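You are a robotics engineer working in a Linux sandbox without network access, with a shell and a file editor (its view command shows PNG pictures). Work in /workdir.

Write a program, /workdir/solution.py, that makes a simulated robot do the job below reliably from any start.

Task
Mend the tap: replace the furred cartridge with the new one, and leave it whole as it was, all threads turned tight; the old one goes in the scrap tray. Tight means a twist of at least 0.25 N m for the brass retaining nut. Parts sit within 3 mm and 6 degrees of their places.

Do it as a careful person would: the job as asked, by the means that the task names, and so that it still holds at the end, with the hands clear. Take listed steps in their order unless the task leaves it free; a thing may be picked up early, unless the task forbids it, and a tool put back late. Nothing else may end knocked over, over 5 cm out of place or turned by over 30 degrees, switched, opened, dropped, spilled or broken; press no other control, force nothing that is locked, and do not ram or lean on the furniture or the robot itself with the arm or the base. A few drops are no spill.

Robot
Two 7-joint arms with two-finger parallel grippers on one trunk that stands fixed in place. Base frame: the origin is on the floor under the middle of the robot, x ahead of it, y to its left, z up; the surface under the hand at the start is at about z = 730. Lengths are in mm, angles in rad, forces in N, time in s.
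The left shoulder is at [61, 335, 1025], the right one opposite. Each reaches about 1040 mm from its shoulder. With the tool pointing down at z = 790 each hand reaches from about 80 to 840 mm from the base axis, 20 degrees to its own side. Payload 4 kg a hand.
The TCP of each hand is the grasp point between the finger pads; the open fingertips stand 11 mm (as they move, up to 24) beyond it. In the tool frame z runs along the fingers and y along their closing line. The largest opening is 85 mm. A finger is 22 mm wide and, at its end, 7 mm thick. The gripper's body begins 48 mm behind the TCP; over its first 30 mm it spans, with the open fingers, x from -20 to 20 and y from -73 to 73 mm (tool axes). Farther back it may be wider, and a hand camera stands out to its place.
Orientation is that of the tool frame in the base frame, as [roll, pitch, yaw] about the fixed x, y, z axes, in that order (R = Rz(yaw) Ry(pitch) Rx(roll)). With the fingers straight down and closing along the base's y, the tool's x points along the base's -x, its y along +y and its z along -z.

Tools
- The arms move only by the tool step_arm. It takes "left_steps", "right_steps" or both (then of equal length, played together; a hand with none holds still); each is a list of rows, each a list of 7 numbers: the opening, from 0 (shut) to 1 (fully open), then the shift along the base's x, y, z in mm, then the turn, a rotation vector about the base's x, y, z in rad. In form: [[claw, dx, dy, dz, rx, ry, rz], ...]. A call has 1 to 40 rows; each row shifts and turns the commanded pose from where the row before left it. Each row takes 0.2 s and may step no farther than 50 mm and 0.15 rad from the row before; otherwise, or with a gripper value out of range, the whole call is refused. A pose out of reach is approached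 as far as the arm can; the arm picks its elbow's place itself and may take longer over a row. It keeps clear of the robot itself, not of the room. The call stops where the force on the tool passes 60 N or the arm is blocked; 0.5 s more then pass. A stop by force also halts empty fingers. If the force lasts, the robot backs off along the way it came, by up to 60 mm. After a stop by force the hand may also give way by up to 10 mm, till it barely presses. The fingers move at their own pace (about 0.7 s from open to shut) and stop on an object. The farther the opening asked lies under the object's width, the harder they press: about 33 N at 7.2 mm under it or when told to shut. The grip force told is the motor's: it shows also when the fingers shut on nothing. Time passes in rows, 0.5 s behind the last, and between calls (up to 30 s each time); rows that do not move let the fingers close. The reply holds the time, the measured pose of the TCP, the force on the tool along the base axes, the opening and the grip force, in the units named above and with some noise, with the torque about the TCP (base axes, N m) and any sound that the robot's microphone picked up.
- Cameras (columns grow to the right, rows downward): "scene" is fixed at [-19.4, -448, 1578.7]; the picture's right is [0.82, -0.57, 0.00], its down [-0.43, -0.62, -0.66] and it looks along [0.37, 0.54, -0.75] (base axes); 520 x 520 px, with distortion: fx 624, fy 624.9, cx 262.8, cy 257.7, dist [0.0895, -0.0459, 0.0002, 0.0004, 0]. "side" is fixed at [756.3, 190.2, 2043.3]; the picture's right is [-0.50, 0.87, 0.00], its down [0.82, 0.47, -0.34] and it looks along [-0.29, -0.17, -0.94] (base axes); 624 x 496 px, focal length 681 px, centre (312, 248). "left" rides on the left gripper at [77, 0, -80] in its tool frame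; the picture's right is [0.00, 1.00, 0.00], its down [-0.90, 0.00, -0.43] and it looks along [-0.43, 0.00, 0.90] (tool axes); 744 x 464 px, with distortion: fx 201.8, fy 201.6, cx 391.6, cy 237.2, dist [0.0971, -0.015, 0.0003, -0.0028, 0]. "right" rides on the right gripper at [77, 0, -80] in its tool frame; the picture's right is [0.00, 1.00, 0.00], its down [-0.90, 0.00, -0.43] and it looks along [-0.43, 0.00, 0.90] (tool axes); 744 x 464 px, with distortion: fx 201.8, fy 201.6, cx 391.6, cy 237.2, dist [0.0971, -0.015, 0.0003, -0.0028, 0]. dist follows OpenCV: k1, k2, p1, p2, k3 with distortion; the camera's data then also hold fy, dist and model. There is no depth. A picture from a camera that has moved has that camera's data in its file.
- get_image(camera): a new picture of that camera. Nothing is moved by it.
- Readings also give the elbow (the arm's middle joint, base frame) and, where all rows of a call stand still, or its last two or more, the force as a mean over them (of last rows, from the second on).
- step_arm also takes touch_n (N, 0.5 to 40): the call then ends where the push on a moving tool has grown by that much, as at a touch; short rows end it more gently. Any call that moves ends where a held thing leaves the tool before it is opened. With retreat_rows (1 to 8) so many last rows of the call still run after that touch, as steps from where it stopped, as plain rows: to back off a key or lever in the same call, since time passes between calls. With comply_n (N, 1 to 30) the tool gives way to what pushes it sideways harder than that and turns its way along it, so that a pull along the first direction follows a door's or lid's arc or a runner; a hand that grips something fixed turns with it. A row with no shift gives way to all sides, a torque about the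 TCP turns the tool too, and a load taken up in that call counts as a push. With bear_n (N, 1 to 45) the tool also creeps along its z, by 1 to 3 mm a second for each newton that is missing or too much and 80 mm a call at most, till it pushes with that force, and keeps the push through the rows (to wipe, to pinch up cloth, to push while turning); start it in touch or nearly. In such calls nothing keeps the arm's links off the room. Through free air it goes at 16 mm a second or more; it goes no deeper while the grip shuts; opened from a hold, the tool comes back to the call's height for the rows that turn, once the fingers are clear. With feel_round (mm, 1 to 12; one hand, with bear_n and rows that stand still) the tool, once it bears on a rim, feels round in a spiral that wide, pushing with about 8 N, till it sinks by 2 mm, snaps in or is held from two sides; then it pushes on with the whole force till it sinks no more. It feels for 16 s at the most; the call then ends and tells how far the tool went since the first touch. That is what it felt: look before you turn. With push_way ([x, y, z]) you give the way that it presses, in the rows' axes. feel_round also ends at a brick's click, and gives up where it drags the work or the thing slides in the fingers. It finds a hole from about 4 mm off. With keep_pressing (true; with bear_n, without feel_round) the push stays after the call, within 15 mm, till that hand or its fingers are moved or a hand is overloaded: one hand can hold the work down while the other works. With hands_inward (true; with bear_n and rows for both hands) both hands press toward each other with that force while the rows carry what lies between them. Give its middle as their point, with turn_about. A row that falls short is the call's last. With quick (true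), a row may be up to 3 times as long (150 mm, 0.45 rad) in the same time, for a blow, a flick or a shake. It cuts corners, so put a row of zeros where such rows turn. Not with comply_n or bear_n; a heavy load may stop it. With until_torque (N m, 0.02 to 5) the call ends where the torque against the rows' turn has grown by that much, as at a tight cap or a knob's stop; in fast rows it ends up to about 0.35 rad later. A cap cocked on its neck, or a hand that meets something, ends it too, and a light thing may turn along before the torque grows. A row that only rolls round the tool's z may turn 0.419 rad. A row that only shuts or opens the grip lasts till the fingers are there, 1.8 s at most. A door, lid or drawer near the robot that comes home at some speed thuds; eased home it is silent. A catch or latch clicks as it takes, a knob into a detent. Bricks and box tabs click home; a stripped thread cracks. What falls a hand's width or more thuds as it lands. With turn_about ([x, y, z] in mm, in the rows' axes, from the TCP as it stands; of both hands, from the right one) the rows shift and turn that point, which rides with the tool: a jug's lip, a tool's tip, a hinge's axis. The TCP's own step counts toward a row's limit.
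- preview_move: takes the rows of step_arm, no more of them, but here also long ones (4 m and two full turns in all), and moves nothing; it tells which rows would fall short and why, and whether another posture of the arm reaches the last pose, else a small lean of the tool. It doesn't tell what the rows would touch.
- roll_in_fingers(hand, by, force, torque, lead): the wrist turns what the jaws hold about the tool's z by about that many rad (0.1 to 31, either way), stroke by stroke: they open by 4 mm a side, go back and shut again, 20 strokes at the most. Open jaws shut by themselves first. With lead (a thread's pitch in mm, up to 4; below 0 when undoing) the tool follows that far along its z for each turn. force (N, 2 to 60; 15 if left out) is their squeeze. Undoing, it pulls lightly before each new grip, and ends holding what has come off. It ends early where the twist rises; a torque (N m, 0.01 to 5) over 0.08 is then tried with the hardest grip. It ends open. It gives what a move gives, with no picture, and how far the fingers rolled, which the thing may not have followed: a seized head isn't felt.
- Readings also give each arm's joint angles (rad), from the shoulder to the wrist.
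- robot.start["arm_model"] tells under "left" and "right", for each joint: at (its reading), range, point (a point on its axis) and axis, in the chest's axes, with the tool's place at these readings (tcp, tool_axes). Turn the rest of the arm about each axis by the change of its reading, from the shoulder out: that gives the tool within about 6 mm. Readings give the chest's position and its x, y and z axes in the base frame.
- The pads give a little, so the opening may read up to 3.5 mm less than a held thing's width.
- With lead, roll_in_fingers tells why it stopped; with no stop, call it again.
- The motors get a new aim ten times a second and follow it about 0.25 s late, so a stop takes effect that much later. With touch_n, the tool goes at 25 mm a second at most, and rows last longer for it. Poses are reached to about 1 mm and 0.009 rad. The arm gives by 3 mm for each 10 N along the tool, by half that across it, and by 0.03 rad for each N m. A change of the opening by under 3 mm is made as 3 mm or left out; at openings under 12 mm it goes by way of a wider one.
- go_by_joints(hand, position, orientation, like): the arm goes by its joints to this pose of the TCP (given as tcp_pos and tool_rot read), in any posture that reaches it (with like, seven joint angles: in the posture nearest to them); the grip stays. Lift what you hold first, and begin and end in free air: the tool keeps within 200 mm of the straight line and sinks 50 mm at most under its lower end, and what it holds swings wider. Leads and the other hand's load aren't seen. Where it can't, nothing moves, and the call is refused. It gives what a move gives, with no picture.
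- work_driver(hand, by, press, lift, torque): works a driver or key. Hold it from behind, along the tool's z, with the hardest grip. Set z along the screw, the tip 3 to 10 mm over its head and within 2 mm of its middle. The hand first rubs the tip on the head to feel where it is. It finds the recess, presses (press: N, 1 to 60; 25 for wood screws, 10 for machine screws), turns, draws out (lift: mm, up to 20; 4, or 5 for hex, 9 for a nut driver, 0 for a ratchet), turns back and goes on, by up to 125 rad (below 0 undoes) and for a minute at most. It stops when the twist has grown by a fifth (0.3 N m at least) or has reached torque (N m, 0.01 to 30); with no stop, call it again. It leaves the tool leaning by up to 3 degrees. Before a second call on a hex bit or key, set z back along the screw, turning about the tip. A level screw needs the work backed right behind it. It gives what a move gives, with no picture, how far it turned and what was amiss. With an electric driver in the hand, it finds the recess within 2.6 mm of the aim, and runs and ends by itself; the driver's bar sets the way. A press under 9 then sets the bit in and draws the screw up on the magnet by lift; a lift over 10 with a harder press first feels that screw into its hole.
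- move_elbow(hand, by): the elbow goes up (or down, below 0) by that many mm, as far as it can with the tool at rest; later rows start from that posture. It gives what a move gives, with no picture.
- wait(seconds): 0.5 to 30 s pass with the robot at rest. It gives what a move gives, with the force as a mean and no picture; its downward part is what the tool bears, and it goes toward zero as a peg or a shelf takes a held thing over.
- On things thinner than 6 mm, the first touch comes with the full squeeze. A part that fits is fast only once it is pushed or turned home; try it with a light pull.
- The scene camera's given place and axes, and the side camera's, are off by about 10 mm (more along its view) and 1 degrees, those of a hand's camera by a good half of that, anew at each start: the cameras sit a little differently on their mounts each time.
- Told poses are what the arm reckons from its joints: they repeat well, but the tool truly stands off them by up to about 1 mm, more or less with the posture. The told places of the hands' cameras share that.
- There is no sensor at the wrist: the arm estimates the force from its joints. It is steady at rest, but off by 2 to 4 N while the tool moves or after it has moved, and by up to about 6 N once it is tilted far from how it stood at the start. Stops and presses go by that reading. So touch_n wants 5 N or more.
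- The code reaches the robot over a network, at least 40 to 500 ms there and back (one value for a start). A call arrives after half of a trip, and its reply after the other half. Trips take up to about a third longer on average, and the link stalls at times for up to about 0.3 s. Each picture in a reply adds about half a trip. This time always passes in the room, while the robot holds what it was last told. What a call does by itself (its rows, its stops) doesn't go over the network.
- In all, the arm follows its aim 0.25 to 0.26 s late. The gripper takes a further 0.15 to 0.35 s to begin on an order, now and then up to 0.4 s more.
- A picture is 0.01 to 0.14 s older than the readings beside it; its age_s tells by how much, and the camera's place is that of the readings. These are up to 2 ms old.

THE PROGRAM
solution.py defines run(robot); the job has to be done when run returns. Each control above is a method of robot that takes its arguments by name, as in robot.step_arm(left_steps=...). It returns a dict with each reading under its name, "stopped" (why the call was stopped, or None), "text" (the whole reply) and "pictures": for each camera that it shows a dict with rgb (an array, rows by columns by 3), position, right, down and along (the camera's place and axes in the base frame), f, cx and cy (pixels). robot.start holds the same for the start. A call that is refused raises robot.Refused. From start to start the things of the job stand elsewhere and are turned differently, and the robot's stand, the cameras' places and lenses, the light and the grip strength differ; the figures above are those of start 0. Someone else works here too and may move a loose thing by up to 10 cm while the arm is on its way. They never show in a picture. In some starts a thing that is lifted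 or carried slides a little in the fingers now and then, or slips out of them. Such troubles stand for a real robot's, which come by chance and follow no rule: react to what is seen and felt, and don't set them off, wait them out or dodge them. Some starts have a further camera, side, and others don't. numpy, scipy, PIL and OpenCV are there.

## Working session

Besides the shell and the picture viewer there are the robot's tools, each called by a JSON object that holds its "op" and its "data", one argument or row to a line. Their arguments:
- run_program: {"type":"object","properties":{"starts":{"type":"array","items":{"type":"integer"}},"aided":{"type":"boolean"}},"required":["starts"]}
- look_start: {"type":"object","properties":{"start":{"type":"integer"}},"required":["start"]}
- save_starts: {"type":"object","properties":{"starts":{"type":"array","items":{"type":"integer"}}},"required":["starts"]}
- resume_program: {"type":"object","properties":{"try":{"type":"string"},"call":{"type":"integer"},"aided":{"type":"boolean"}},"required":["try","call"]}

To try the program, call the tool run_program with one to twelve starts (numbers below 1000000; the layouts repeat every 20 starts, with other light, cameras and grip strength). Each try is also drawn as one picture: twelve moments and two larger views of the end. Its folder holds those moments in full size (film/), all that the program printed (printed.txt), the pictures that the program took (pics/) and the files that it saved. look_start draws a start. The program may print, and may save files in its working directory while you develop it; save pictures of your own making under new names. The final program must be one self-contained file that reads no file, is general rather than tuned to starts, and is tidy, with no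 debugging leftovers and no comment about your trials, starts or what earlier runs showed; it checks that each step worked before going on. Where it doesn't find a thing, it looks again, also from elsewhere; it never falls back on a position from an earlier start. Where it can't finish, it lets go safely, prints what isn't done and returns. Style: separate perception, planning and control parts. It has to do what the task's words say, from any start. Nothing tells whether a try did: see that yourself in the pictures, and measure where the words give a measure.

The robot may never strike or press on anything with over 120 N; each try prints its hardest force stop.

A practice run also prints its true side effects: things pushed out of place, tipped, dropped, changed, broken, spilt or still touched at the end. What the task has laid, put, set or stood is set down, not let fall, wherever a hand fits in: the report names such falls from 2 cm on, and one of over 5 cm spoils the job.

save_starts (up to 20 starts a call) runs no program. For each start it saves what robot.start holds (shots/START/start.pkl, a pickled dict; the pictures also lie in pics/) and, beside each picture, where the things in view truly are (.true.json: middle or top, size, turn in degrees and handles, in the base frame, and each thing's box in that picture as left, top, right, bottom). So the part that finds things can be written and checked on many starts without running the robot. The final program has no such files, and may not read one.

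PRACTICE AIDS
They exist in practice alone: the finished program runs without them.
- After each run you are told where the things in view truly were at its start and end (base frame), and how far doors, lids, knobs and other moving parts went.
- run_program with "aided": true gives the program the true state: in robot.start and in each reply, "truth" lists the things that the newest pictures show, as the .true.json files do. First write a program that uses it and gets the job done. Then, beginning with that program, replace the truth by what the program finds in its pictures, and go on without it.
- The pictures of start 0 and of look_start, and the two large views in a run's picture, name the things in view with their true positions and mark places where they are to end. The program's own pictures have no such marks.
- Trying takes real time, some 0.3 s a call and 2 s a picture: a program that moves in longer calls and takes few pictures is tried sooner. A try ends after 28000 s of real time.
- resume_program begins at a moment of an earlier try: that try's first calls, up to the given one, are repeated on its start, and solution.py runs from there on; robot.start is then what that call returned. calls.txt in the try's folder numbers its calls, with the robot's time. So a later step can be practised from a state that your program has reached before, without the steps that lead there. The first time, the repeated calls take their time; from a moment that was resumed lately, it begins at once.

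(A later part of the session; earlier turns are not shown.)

View /workdir/view/m_scene0.png

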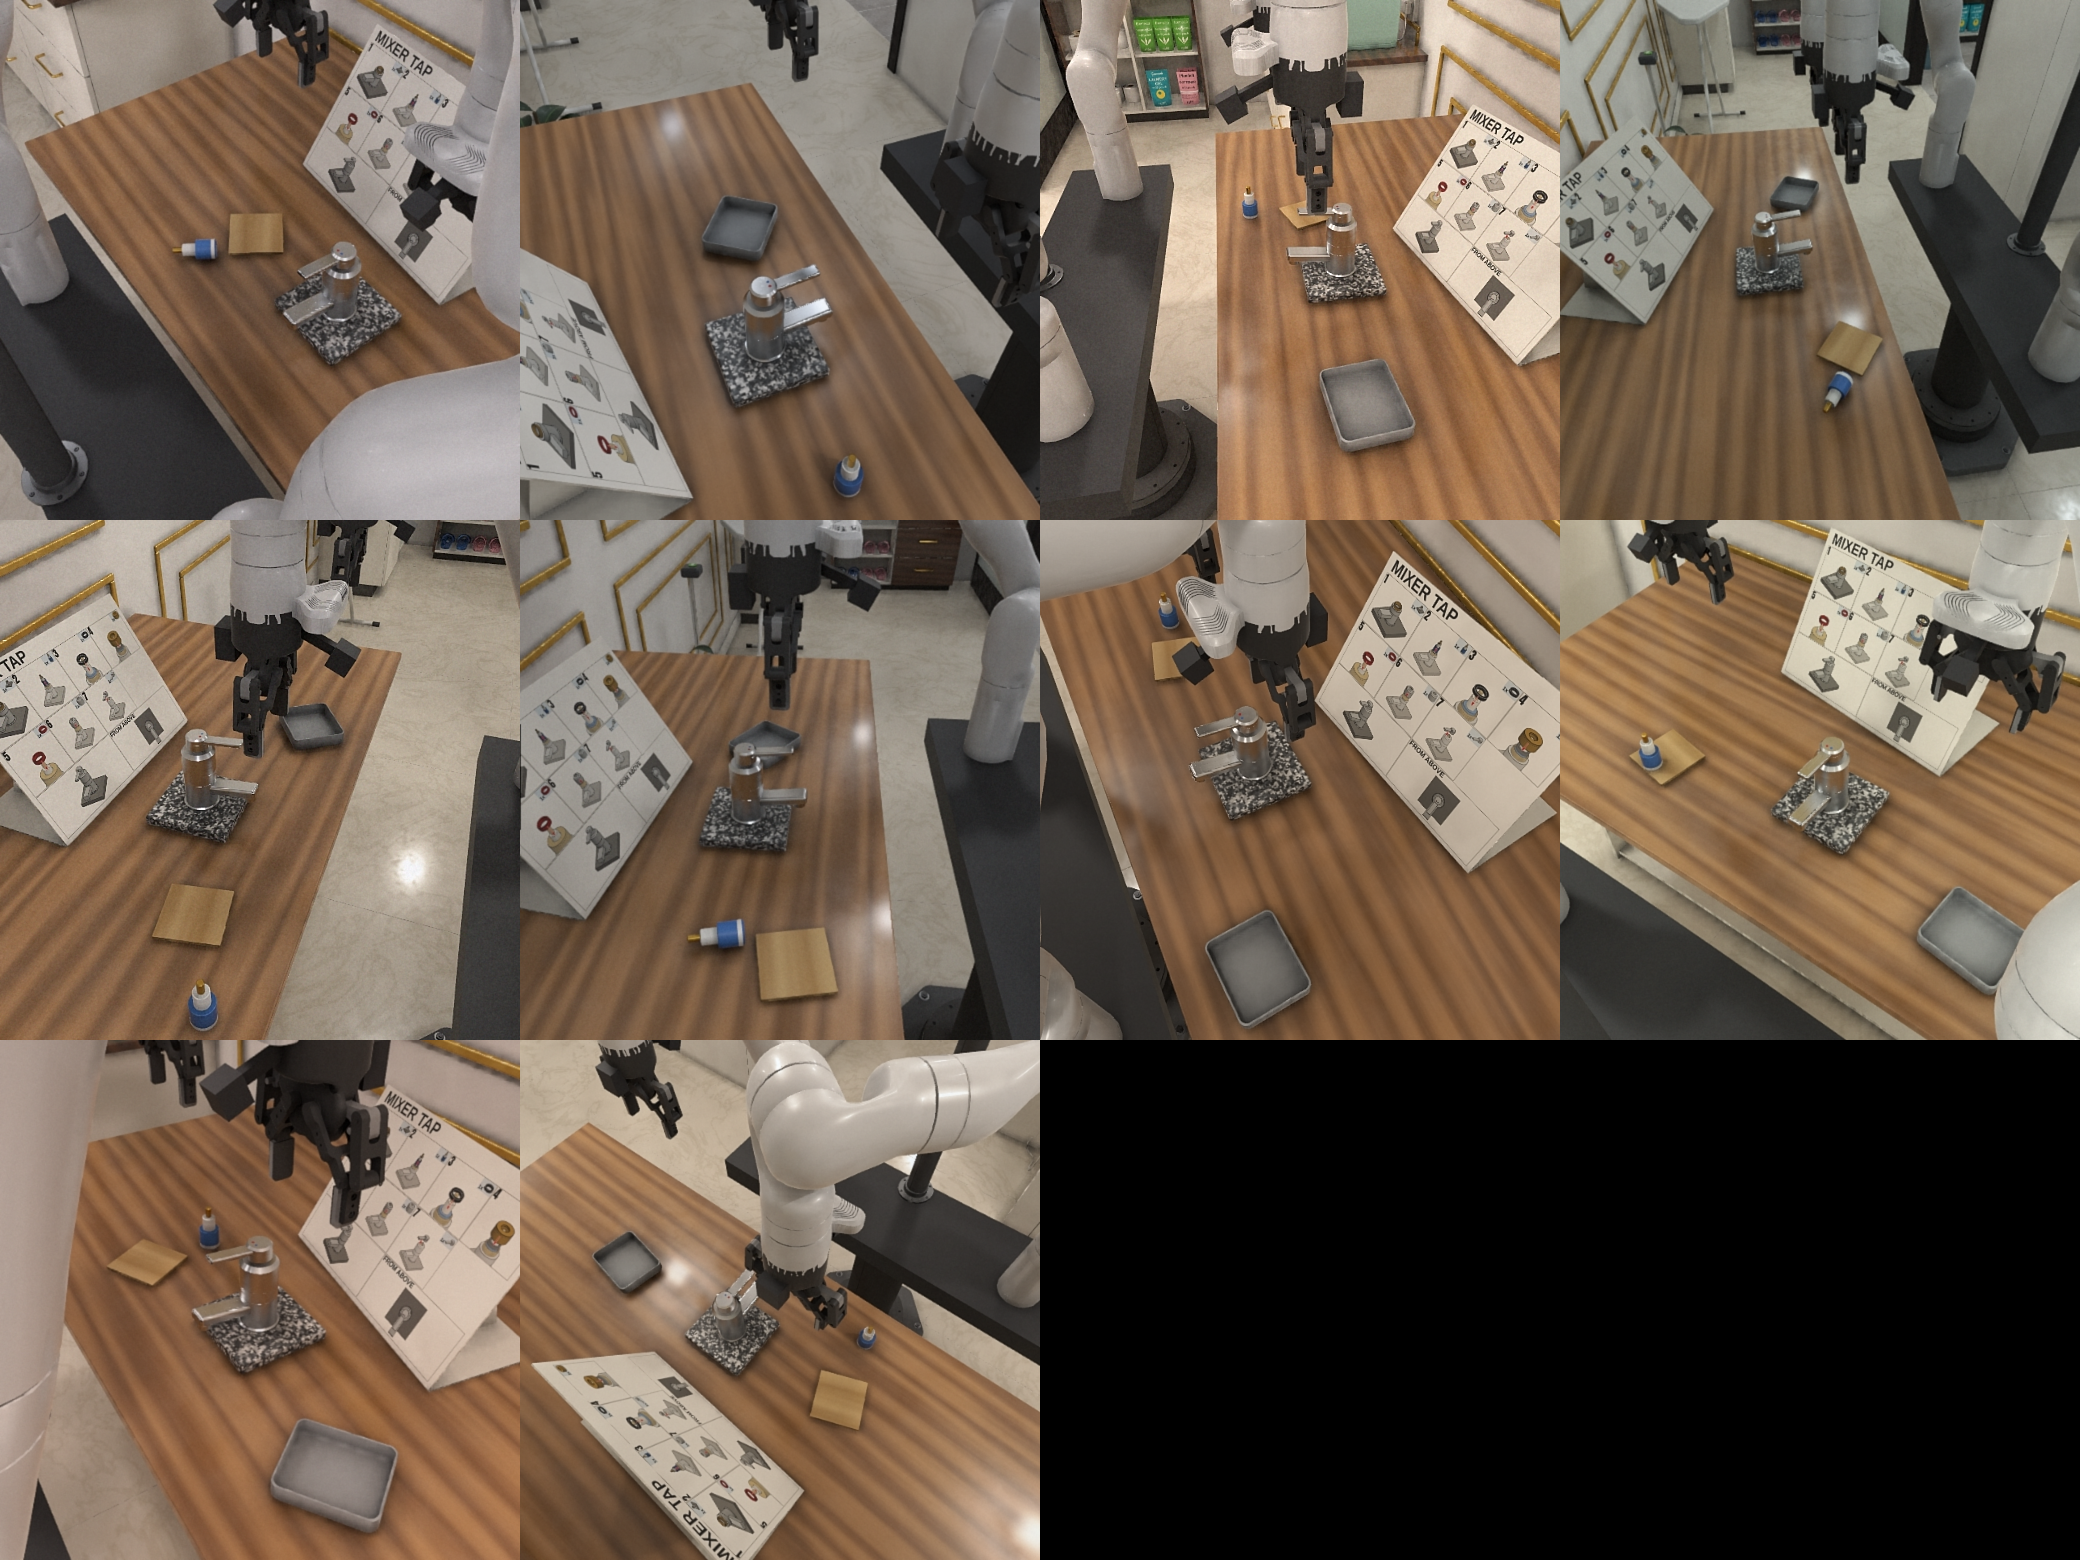

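View /workdir/view/m_left0.png

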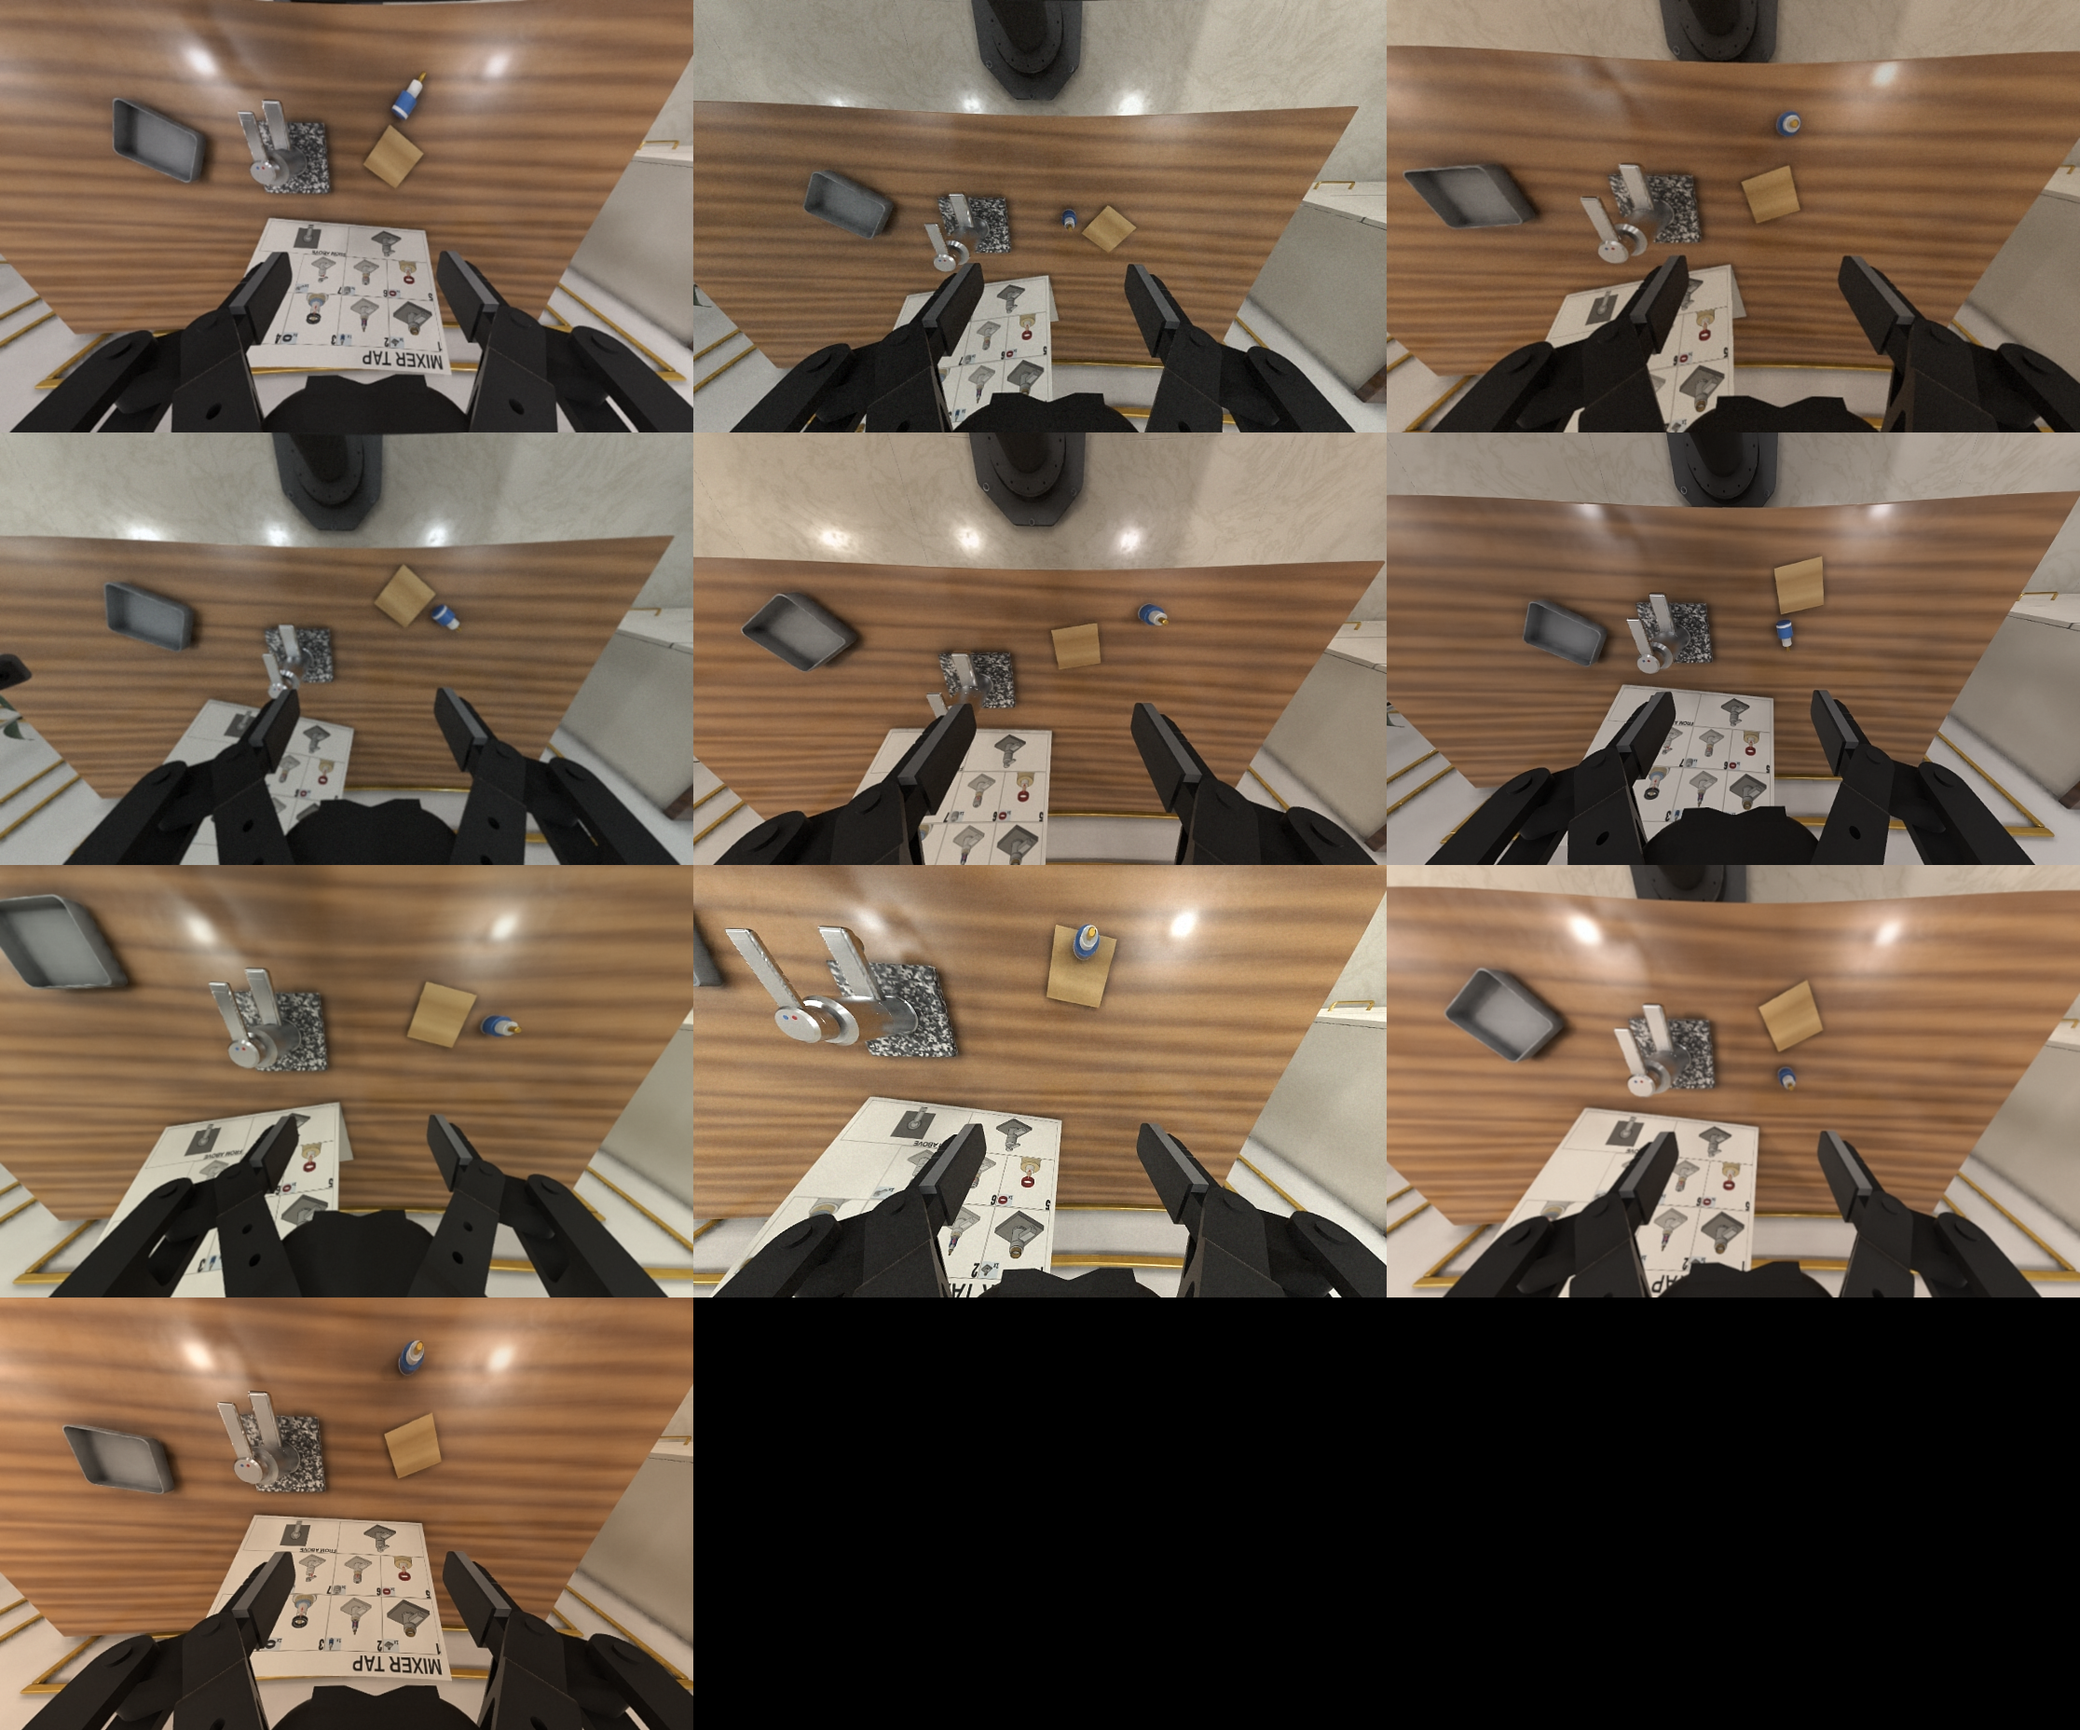

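```bash
cd /workdir && cat > lib0.py <<'EOF'
import numpy as np, cv2, pickle, time
from scipy.spatial.transform import Rotation as Rot
DOWN = np.array([[-1.,0,0],[0,1,0],[0,0,-1]])
def Rz(a): return Rot.from_rotvec([0,0,a]).as_matrix()
def Ry(a): return Rot.from_rotvec([0,a,0]).as_matrix()
def Rx(a): return Rot.from_rotvec([a,0,0]).as_matrix()
class Arm:
    def __init__(s, robot, hand):
        s.robot=robot; s.hand=hand; s.r=robot.start; s.claw=min(1,robot.start[hand+'_opening']/85.)
    @property
    def pos(s): return np.array(s.r[s.hand+'_tcp_pos'],float)
    @property
    def R(s): return Rot.from_euler('xyz',s.r[s.hand+'_tool_rot']).as_matrix()
    def brief(s,tag=''):
        r=s.r;h=s.hand
        print(tag,'t=%.1f'%r['time_s'],r[h+'_tcp_pos'],r[h+'_tool_rot'],'F',r[h+'_ft_force'],'T',r[h+'_wrist_torque'],'op',r[h+'_opening'],r[h+'_grasp_force'],'stopped',r['stopped'])
    def extra(s):
        for l in s.r['text'].split('\n'):
            if not l.startswith(('left_','right_','chest','time_s')): print('    |',l)
    def rows(s, rows, **kw):
        s.r=s.robot.step_arm(**{s.hand+'_steps':[[float(v) for v in r] for r in rows]},**kw); return s.r
    def go(s,pos=None,R=None,claw=None,step=40,astep=0.14,**kw):
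        if claw is not None: s.claw=claw
        d=np.zeros(3) if pos is None else np.array(pos,float)-s.pos
        w=np.zeros(3) if R is None else Rot.from_matrix(R@s.R.T).as_rotvec()
        n=max(1,int(np.ceil(max(np.linalg.norm(d)/step,np.linalg.norm(w)/astep))))
        rows=[[s.claw,*(d/n),*(w/n)]]*n
        for i in range(0,n,40):
            s.rows(rows[i:i+40],**kw)
            if s.r['stopped']: break
        return s.r
    def by(s,d,w=(0,0,0),n=1,claw=None,**kw):
        if claw is not None: s.claw=claw
        return s.rows([[s.claw,*(np.array(d)/n),*(np.array(w)/n)]]*n,**kw)
    def grip(s,mm):
        s.claw=mm/85.; return s.rows([[s.claw,0,0,0,0,0,0]])
    def pic(s,name,cam=None):
        cam=cam or s.hand
        r=s.robot.get_image(camera=cam)
        p=r['pictures'][cam]
        pickle.dump({'pic':p,'r':{k:v for k,v in s.r.items() if k!='pictures'},'truth':r.get('truth')},open(name+'.pkl','wb'))
        return p
def truth(robot):
    return {t['name']:t for t in robot.start['truth'] if 'centre' in t}
EOF
cat > solution.py <<'EOF'
import sys; sys.path.insert(0,'/workdir')
from lib0 import *
def run(robot):
    print(type(robot.start.get('truth')), robot.start.get('truth'))
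    print([m for m in dir(robot) if not m.startswith('_')])
    L=Arm(robot,'left')
    c=np.array([694,91,863.])
    yaw=np.radians(-5)
    R=Rz(yaw)@Ry(-np.radians(33))@DOWN
    up=Rz(yaw)@np.array([0.59,0,0.81]); n=Rz(yaw)@np.array([-0.81,0,0.59]); lat=Rz(yaw)@np.array([0,1,0.])
    k=0
    for u,l,d in [(20,0,220),(100,140,140),(100,45,140),(100,-45,140),(100,-140,140),(10,-90,140),(10,30,140),(10,140,140)]:
        cam=c+up*u+lat*l+n*d
        tcp=cam-R@np.array([77,0,-80])
        L.go(tcp,R); L.brief(); print(tcp); 
        if k==0: print(L.r['text'], list(L.r['pictures']))
        L.pic('leaf%d'%k); k+=1
EOF
```

```text
(no output)
```

{"op": "run_program", "data": {
  "starts": [0],
  "aided": true
}}

```text
start 0: the program ran to its end; ended at 13 s after 16 calls; force stops 0; side effects: none; picture: runs/002_start0/film.png
truly, at the start (base frame, mm): new cartridge middle [309.0, 232.0, 747.0], turned 56.0 degrees; chrome dome cover middle [431.0, -20.0, 845.0], turned -90.0 degrees; chrome tap lever middle [400.0, -20.0, 881.0], turned -90.0 degrees; scrap tray top [407.0, -274.0, 734.0], turned -119.0 degrees; scrap tray middle [407.0, -274.0, 744.0], turned -119.0 degrees; mixer tap body middle [415.0, -20.0, 783.0], turned -90.0 degrees; spares board middle [427.0, 207.0, 734.0], turned -126.0 degrees; mixer tap leaflet middle [694.0, 91.0, 863.0], turned -95.0 degrees
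truly, at the end (base frame, mm): new cartridge middle [309.0, 232.0, 747.0], turned 56.0 degrees; chrome dome cover middle [431.0, -20.0, 845.0], turned -90.0 degrees; chrome tap lever middle [400.0, -20.0, 881.0], turned -90.0 degrees; scrap tray top [407.0, -274.0, 734.0], turned -119.0 degrees; mixer tap leaflet middle [706.0, 89.0, 863.0], turned -96.0 degrees; spares board middle [427.0, 207.0, 734.0], turned -126.0 degrees; scrap tray middle [407.0, -274.0, 744.0], turned -119.0 degrees; mixer tap body middle [415.0, -20.0, 783.0], turned -90.0 degrees
e': 'mixer tap body', 'centre': [415.0, -20.0, 783.0], 'size': [150.0, 182.0, 105.0], 'yaw': -90.0, 'tilt': 0, 'foot_top_z': [730.0, 835.0]}, {'name': 'spares board', 'centre': [427.0, 207.0, 734.0], 'size': [100.0, 100.0, 8.0], 'yaw': -126.0, 'tilt': 0, 'foot_top_z': [730.0, 738.0]}, {'name': 'mixer tap leaflet', 'centre': [694.0, 91.0, 863.0], 'size': [420.0, 193.0, 265.0], 'yaw': -95.0, 'tilt': 0, 'foot_top_z': [730.0, 995.0]}]
['Refused', 'start']
 t=2.0 [636.3, 95.5, 983.7] [3.14, 0.567, 3.054] F [-0.2, -0.8, -0.2] T [0.18, 0.15, -0.21] op 85.0 0.0 stopped None
[635.9704201   96.07693039 983.84356026]
time_s: 2.0
left_tcp_pos: [636.3, 95.5, 983.7]
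left_tool_rot: [3.14, 0.567, 3.054]
left_ft_force: [-0.2, -0.8, -0.2]
left_wrist_torque: [0.18, 0.15, -0.21]
left_opening: 85.0
left_grasp_force: 0.0
left_joint angles: [0.286, 0.499, -0.307, 1.6, 0.663, 0.634, 2.25]
left_elbow: [253.2, 278.9, 1394.9]
right_tcp_pos: [409.5, -207.9, 1084.4]
right_tool_rot: [3.14, 0.0, 3.141]
right_ft_force: [0.1, 0.0, 0.3]
right_wrist_torque: [0.04, -0.1, 0.01]
right_opening: 85.0
right_grasp_force: 0.0
right_joint angles: [-0.576, 0.367, -1.272, 1.553, 0.349, 1.482, 2.431]
right_elbow: [176.0, -416.9, 1420.0]
left joints allow a turn about the tool's z of: [1.047, -6.283]
chest position: [0.0, -0.0, 1024.8]
chest axes: [[1.0, 0.0, 0.0], [0.0, 1.0, 0.0], [0.0, 0.0, 1.0]] []
 t=3.6 [759.4, 226.9, 1002.9] [-3.135, 0.581, 3.054] F [-1.1, -2.6, 3.8] T [0.44, 0.28, 0.01] op 85.0 0.5 stopped None
[ 759.74603027  225.78274494 1001.44356026]
 t=5.1 [751.4, 130.7, 1000.4] [3.136, 0.58, 3.053] F [0.6, 0.7, 1.4] T [0.24, 0.4, -0.27] op 85.4 0.6 stopped None
[ 751.46623471  131.14424862 1001.44356026]
 t=6.6 [743.5, 41.3, 1000.6] [-3.138, 0.574, 3.056] F [-0.3, -1.9, -2.0] T [0.37, 0.04, -0.23] op 85.0 0.1 stopped None
[ 743.62221786   41.48672579 1001.44356026]
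 t=7.9 [735.5, -53.0, 1002.1] [3.135, 0.578, 3.054] F [0.4, -1.6, 0.2] T [0.22, 0.2, -0.06] op 85.0 0.3 stopped None
[ 735.3424223   -53.15177053 1001.44356026]
 t=9.2 [686.7, 1.6, 928.2] [-3.138, 0.572, 3.053] F [0.4, -2.1, 0.7] T [0.24, 0.39, -0.08] op 85.0 0.1 stopped None
[686.80227097   1.28593431 928.54356026]
 t=10.6 [698.1, 120.5, 928.5] [3.14, 0.576, 3.055] F [-0.5, -2.1, -0.9] T [0.39, 0.09, -0.01] op 85.0 0.0 stopped None
[697.2609601  120.82929809 928.54356026]
 t=12.6 [706.7, 230.0, 928.6] [3.142, 0.581, 3.054] F [3.4, -1.1, 0.2] T [0.16, 0.52, -0.02] op 85.0 0.0 stopped None
[706.8480918  230.41071488 928.54356026]
```

```bash
cd /workdir && ls -R runs/002_start0 | head -50; cat runs/002_start0/calls.txt | head -20; python3 -c "
import pickle,cv2,numpy as np
ims=[]
for k in range(8):
    p=pickle.load(open(f'runs/002_start0/leaf{k}.pkl','rb'))['pic']
    ims.append(cv2.rotate(p['rgb'][:400,130:650,::-1].copy(),cv2.ROTATE_180))
M=np.vstack([np.hstack(ims[:4]),np.hstack(ims[4:])])
cv2.imwrite('view/a.png',M)
"
```

```text
runs/002_start0:
calls.txt
film
film.png
leaf0.pkl
leaf1.pkl
leaf2.pkl
leaf3.pkl
leaf4.pkl
leaf5.pkl
leaf6.pkl
leaf7.pkl
pics
printed.txt
solution.py

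runs/002_start0/film:
00_0s.png
01_0s.png
02_5s.png
03_5s.png
04_5s.png
05_5s.png
06_11s.png
07_11s.png
08_11s.png
09_11s.png
10_13s.png
11_13s.png

runs/002_start0/pics:
000_left.json
000_left.png
000_right.json
000_right.png
000_scene.json
000_scene.png
000_side.json
000_side.png
002_left.json
002_left.png
004_left.json
004_left.png
007_left.json
007_left.png
009_left.json
009_left.png
011_left.json
011_left.png
013_left.json
1 2.0 s step_arm
2 2.0 s get_image
3 3.6 s step_arm
4 3.6 s get_image
5 5.1 s step_arm
6 5.1 s get_image
7 6.6 s step_arm
8 6.7 s get_image
9 7.9 s step_arm
10 7.9 s get_image
11 9.2 s step_arm
12 9.3 s get_image
13 10.6 s step_arm
14 10.7 s get_image
15 12.6 s step_arm
16 12.6 s get_image
```

View /workdir/view/a.png

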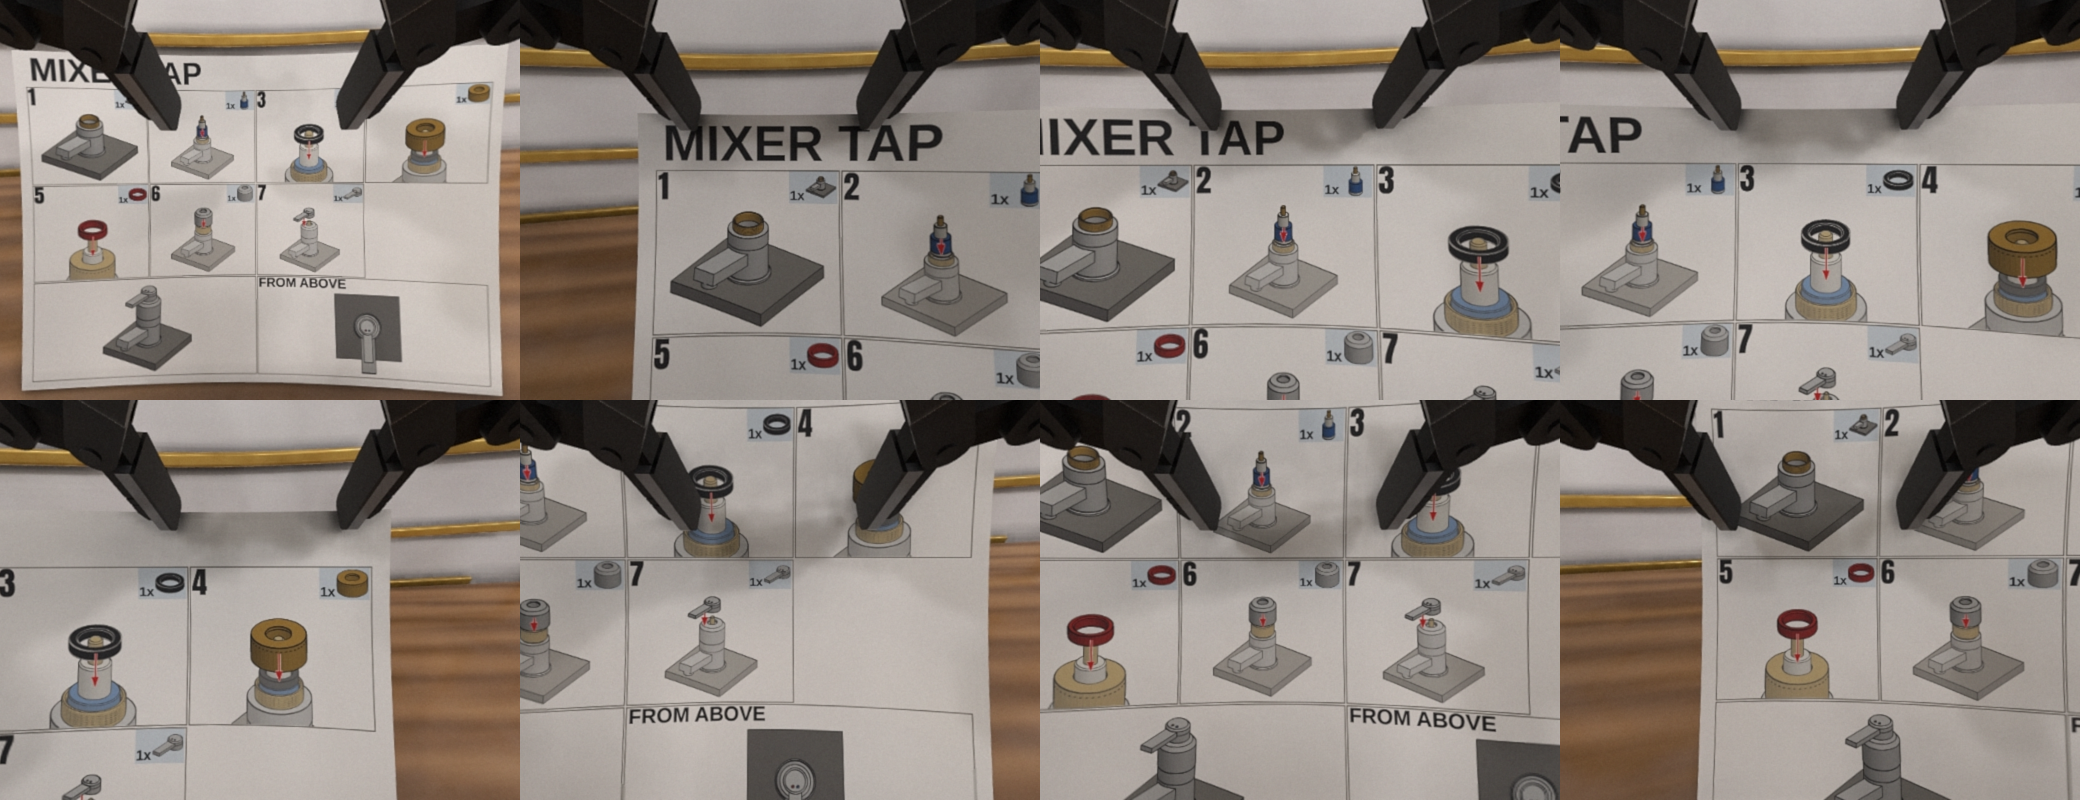

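```bash
cd /workdir && python3 -c "
import pickle,cv2,numpy as np
ims=[]
for k in range(8):
    p=pickle.load(open(f'runs/002_start0/leaf{k}.pkl','rb'))['pic']
    ims.append(cv2.rotate(p['rgb'][:400,130:650,::-1].copy(),cv2.ROTATE_180))
def c(k,x,y,s=150): return cv2.resize(ims[k][y:y+s,x:x+s],(500,500),interpolation=cv2.INTER_CUBIC)
M=np.vstack([np.hstack([c(1,150,185),c(2,170,185),c(3,190,185),c(4,205,185)]),np.hstack([c(7,165,175),c(6,150,165),c(5,115,160),c(0,90,245)])])
cv2.imwrite('view/a.png',M)
"
```

```text
(no output)
```

View /workdir/view/a.png

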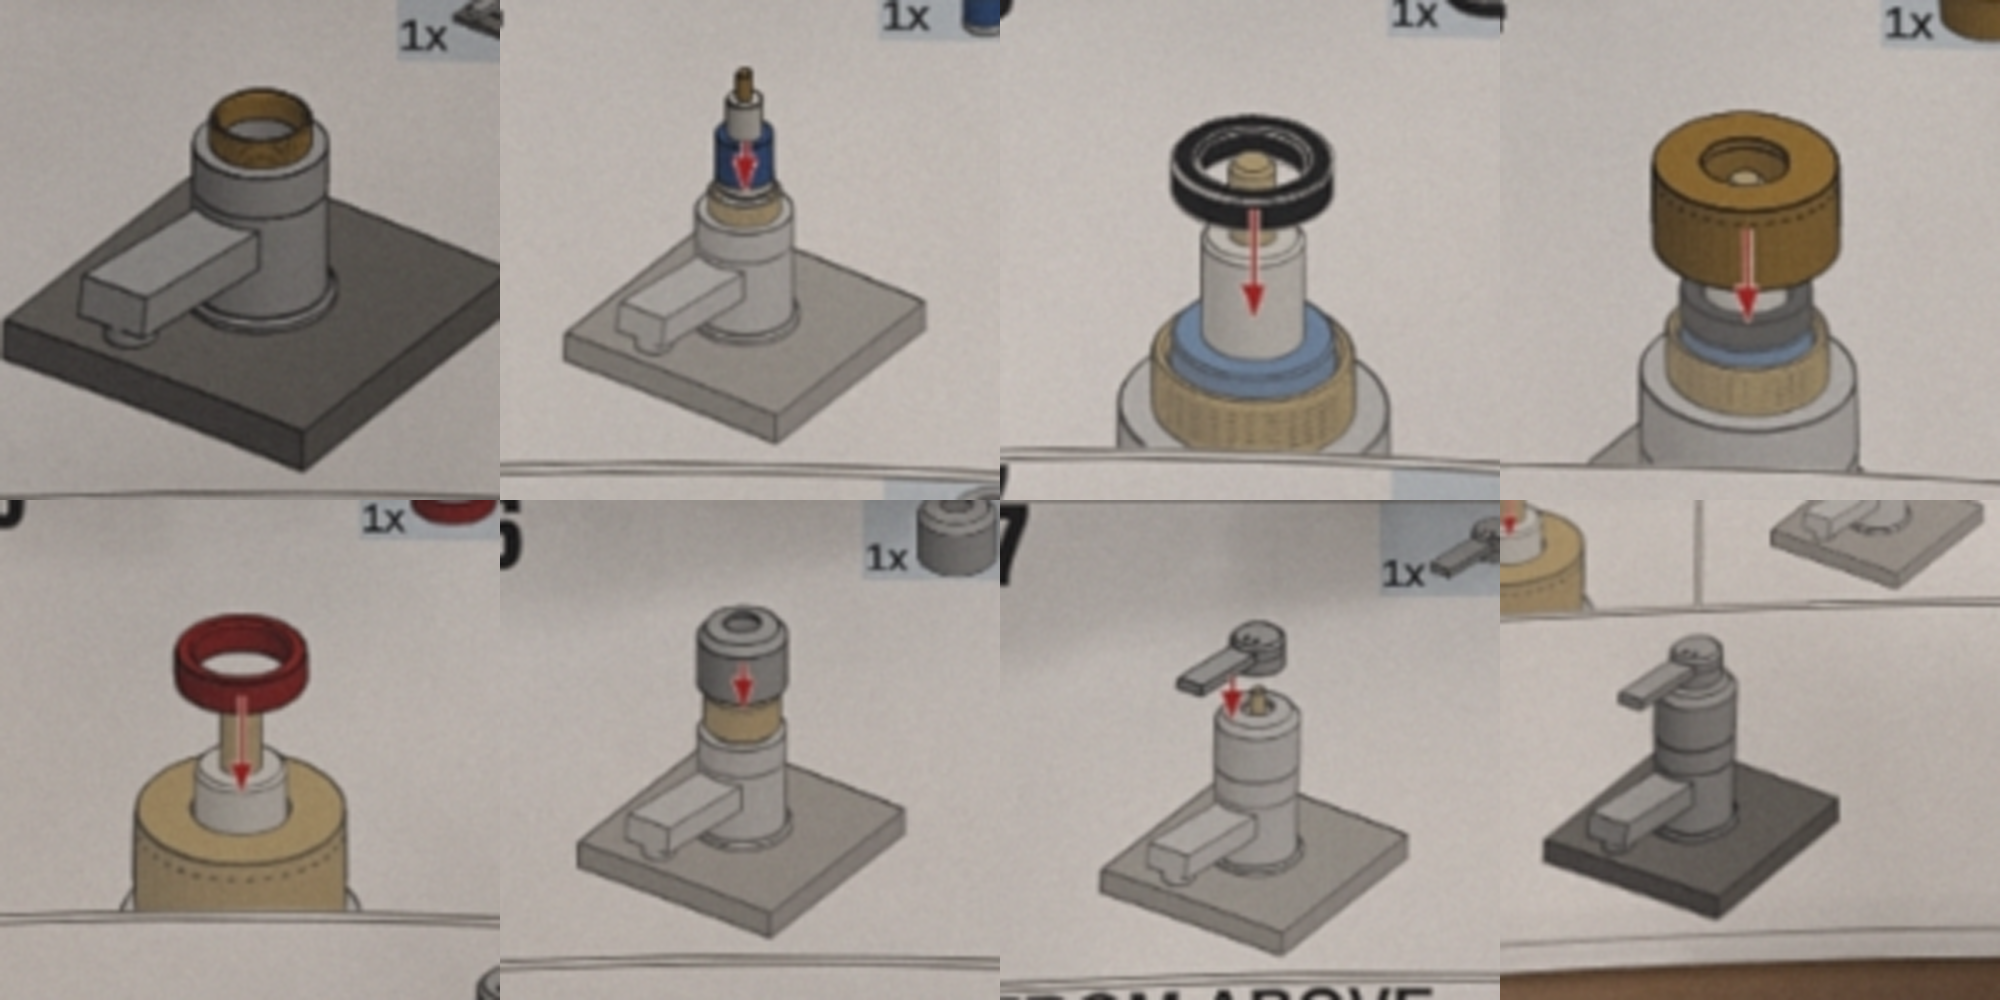

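```bash
cd /workdir && cat >> lib0.py <<'EOF'
def tip(w): return 11+np.sqrt(56.8**2-(w/2-5.44)**2)-43.04
def showtruth(r,skip=('mixer tap leaflet','spares board','scrap tray')):
    for t in r.get('truth') or []:
        if t['name'] not in skip: print('    T',{k:v for k,v in t.items() if k!='box'})
def snap(A,name,cam=None):
    cam=cam or A.hand
    r=A.robot.get_image(camera=cam)
    pickle.dump({'pic':r['pictures'][cam],'r':{k:v for k,v in A.r.items() if k!='pictures'},'truth':r.get('truth')},open(name+'.pkl','wb'))
    return r
EOF
cat > solution.py <<'EOF'
import sys; sys.path.insert(0,'/workdir')
from lib0 import *
def run(robot):
    L=Arm(robot,'left'); A=Arm(robot,'right')
    ax=np.array([431,-20.])
    # observer
    Rl=Rz(-np.pi/2)@Ry(-np.radians(40))@DOWN
    cam=np.array([431,-20+215,900.])
    tcp=cam-Rl@np.array([77,0,-80]); print(tcp)
    L.go([431,150,1050],Rl); L.brief(); L.extra()
    L.go(tcp,Rl); L.brief(); L.extra()
    snap(L,'o0')
    A.go([*ax,960],DOWN,claw=60/85); A.brief(); A.extra(); snap(A,'r0')
    A.go([*ax,894],DOWN,step=15); A.brief(); snap(A,'r1'); snap(L,'o1')
    A.grip(0); A.brief(); A.extra(); snap(A,'r2'); snap(L,'o2')
    for i in range(6):
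        A.by([0,0,4],n=2); A.brief('pull'); A.extra()
    A.by([0,0,30],n=3); A.brief(); showtruth(snap(A,'r3')); showtruth(snap(L,'o3'))
EOF
cat > mont.py <<'EOF'
import sys,pickle,cv2,numpy as np
# usage: mont.py dir ncols scale x0,y0,x1,y1 names...
d=sys.argv[1]; nc=int(sys.argv[2]); sc=float(sys.argv[3]); box=[int(v) for v in sys.argv[4].split(',')]
ims=[]
for n in sys.argv[5:]:
    if n.endswith('.png'): im=cv2.imread(f'{d}/{n}')
    else: im=pickle.load(open(f'{d}/{n}.pkl','rb'))['pic']['rgb'][:,:,::-1]
    im=cv2.copyMakeBorder(im,0,400,0,400,cv2.BORDER_CONSTANT)[box[1]:box[3],box[0]:box[2]]
    im=cv2.resize(im,None,fx=sc,fy=sc,interpolation=cv2.INTER_CUBIC)
    cv2.putText(im,n,(4,16),0,0.5,(0,255,255),1); ims.append(im)
while len(ims)%nc: ims.append(ims[0]*0)
cv2.imwrite('view/a.png',np.vstack([np.hstack(ims[i:i+nc]) for i in range(0,len(ims),nc)]))
EOF
```

```text
(no output)
```

{"op": "run_program", "data": {
  "starts": [0],
  "aided": true
}}

```text
start 0: the program ran to its end; ended at 18 s after 20 calls; force stops 0; side effects: mt lever is still touched; picture: runs/003_start0/film.png
truly, at the start (base frame, mm): new cartridge middle [309.0, 232.0, 747.0], turned 56.0 degrees; chrome dome cover middle [431.0, -20.0, 845.0], turned -90.0 degrees; chrome tap lever middle [400.0, -20.0, 881.0], turned -90.0 degrees; scrap tray top [407.0, -274.0, 734.0], turned -119.0 degrees; scrap tray middle [407.0, -274.0, 744.0], turned -119.0 degrees; mixer tap body middle [415.0, -20.0, 783.0], turned -90.0 degrees; spares board middle [427.0, 207.0, 734.0], turned -126.0 degrees; mixer tap leaflet middle [694.0, 91.0, 863.0], turned -95.0 degrees
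truly, at the end (base frame, mm): new cartridge middle [309.0, 232.0, 747.0], turned 56.0 degrees; chrome dome cover middle [431.0, -20.0, 845.0], turned -90.0 degrees; chrome tap lever middle [400.0, -21.0, 935.0], turned -90.0 degrees; furred cartridge middle [431.0, -20.0, 841.0], turned -90.0 degrees; scrap tray top [407.0, -274.0, 734.0], turned -119.0 degrees; mixer tap body middle [415.0, -20.0, 783.0], turned -90.0 degrees; spares board middle [427.0, 207.0, 734.0], turned -126.0 degrees; mixer tap leaflet middle [694.0, 91.0, 863.0], turned -95.0 degrees; scrap tray middle [407.0, -274.0, 744.0], turned -119.0 degrees
about the tool's z of: [6.283, -1.571]
pull t=12.8 [431.6, -20.0, 902.2] [3.14, 0.0, 3.141] F [-0.2, 1.0, 0.4] T [-0.01, -0.29, -0.25] op 37.8 32.2 stopped None
    | right joints allow a turn about the tool's z of: [6.283, -1.571]
    | heard: pop
pull t=13.8 [431.5, -20.4, 906.5] [3.14, 0.0, 3.141] F [-0.4, 1.9, 0.2] T [-0.16, -0.46, -0.25] op 37.8 33.0 stopped None
    | right joints allow a turn about the tool's z of: [6.283, -1.571]
pull t=14.7 [431.3, -20.7, 910.4] [3.14, 0.0, 3.141] F [-0.3, 2.0, -0.3] T [-0.09, -0.48, -0.29] op 37.8 32.8 stopped None
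    | right joints allow a turn about the tool's z of: [6.283, -1.571]
pull t=15.7 [431.4, -20.8, 914.6] [3.14, 0.0, 3.141] F [-0.6, 2.9, -0.6] T [-0.14, -0.34, -0.33] op 37.8 32.1 stopped None
    | right joints allow a turn about the tool's z of: [6.283, -1.571]
pull t=16.6 [431.3, -20.3, 918.2] [3.14, 0.0, 3.141] F [-1.2, 2.2, -0.8] T [-0.11, -0.27, -0.2] op 37.8 32.7 stopped None
    | right joints allow a turn about the tool's z of: [6.283, -1.571]
 t=17.8 [431.1, -20.6, 948.4] [3.14, 0.0, 3.141] F [0.3, 1.9, -0.4] T [-0.07, -0.24, -0.15] op 37.8 32.5 stopped None
    T {'name': 'new cartridge', 'centre': [309.0, 232.0, 747.0], 'size': [35.0, 35.0, 79.0], 'yaw': 56.0, 'tilt': 90, 'foot_top_z': [727.0, 768.0]}
    T {'name': 'chrome dome cover', 'centre': [431.0, -20.0, 845.0], 'size': [58.0, 58.0, 45.0], 'yaw': -90.0, 'tilt': 0, 'foot_top_z': [822.0, 867.0]}
    T {'name': 'chrome tap lever', 'centre': [400.0, -21.0, 935.0], 'size': [38.0, 101.0, 26.0], 'yaw': -90.0, 'tilt': 0, 'foot_top_z': [922.0, 948.0]}
    T {'name': 'mixer tap body', 'centre': [415.0, -20.0, 783.0], 'size': [150.0, 182.0, 105.0], 'yaw': -90.0, 'tilt': 0, 'foot_top_z': [730.0, 835.0]}
    T {'name': 'new cartridge', 'centre': [309.0, 232.0, 747.0], 'size': [35.0, 35.0, 79.0], 'yaw': 56.0, 'tilt': 90, 'foot_top_z': [727.0, 768.0]}
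    T {'name': 'chrome dome cover', 'centre': [431.0, -20.0, 845.0], 'size': [58.0, 58.0, 45.0], 'yaw': -90.0, 'tilt': 0, 'foot_top_z': [822.0, 867.0]}
    T {'name': 'chrome tap lever', 'centre': [400.0, -21.0, 935.0], 'size': [38.0, 101.0, 26.0], 'yaw': -90.0, 'tilt': 0, 'foot_top_z': [922.0, 948.0]}
    T {'name': 'furred cartridge', 'centre': [431.0, -20.0, 841.0], 'size': [35.0, 35.0, 79.0], 'yaw': -90.0, 'tilt': 0, 'foot_top_z': [802.0, 881.0]}
    T {'name': 'mixer tap body', 'centre': [415.0, -20.0, 783.0], 'size': [150.0, 182.0, 105.0], 'yaw': -90.0, 'tilt': 0, 'foot_top_z': [730.0, 835.0]}
```

```bash
cd /workdir && head -24 runs/003_start0/printed.txt | cut -c1-200; python3 mont.py runs/003_start0 4 1.4 220,100,560,420 o0 o1 o2 o3 r0 r1 r2 r3
```

```text
[431.         84.5915691 888.2110905]
 t=3.9 [431.9, 150.1, 1048.8] [-3.138, 0.703, 1.573] F [-0.4, -0.1, 1.3] T [0.61, -0.05, -0.28] op 85.0 0.0 stopped None
    | left joints allow a turn about the tool's z of: [0.0, -6.283]
 t=5.3 [428.0, 104.7, 942.9] [3.14, 0.691, 1.572] F [0.2, 2.0, 0.2] T [0.06, -0.01, -0.31] op 85.0 0.1 stopped None
    | left hand out of reach, approached as far as the arm can: row 4 (row 4: joint 6, 7 at its end (1 is at the shoulder); short by 24.0 mm and 0.0 rad)
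    | left joints allow a turn about the tool's z of: [0.0, -6.283]
 t=7.1 [430.9, -20.1, 959.8] [-3.138, -0.002, -3.141] F [-0.4, 2.4, -1.1] T [-0.3, -0.21, -0.11] op 60.5 0.1 stopped None
    | right joints allow a turn about the tool's z of: [6.283, -1.571]
 t=8.8 [431.0, -19.4, 894.0] [3.141, -0.002, 3.141] F [0.6, 1.3, 2.2] T [-0.02, -0.09, -0.21] op 60.5 0.0 stopped None
 t=10.8 [431.2, -19.5, 894.5] [3.14, 0.0, 3.141] F [0.7, 1.5, 2.2] T [-0.07, -0.09, -0.19] op 37.8 32.8 stopped None
    | right joints allow a turn about the tool's z of: [6.283, -1.571]
pull t=11.9 [431.2, -19.5, 894.5] [3.14, 0.0, 3.141] F [1.8, 3.0, -8.2] T [0.02, -0.13, -0.19] op 37.8 32.7 stopped None
    | right joints allow a turn about the tool's z of: [6.283, -1.571]
pull t=12.8 [431.6, -20.0, 902.2] [3.14, 0.0, 3.141] F [-0.2, 1.0, 0.4] T [-0.01, -0.29, -0.25] op 37.8 32.2 stopped None
    | right joints allow a turn about the tool's z of: [6.283, -1.571]
    | heard: pop
pull t=13.8 [431.5, -20.4, 906.5] [3.14, 0.0, 3.141] F [-0.4, 1.9, 0.2] T [-0.16, -0.46, -0.25] op 37.8 33.0 stopped None
    | right joints allow a turn about the tool's z of: [6.283, -1.571]
pull t=14.7 [431.3, -20.7, 910.4] [3.14, 0.0, 3.141] F [-0.3, 2.0, -0.3] T [-0.09, -0.48, -0.29] op 37.8 32.8 stopped None
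    | right joints allow a turn about the tool's z of: [6.283, -1.571]
pull t=15.7 [431.4, -20.8, 914.6] [3.14, 0.0, 3.141] F [-0.6, 2.9, -0.6] T [-0.14, -0.34, -0.33] op 37.8 32.1 stopped None
    | right joints allow a turn about the tool's z of: [6.283, -1.571]
pull t=16.6 [431.3, -20.3, 918.2] [3.14, 0.0, 3.141] F [-1.2, 2.2, -0.8] T [-0.11, -0.27, -0.2] op 37.8 32.7 stopped None
    | right joints allow a turn about the tool's z of: [6.283, -1.571]
```

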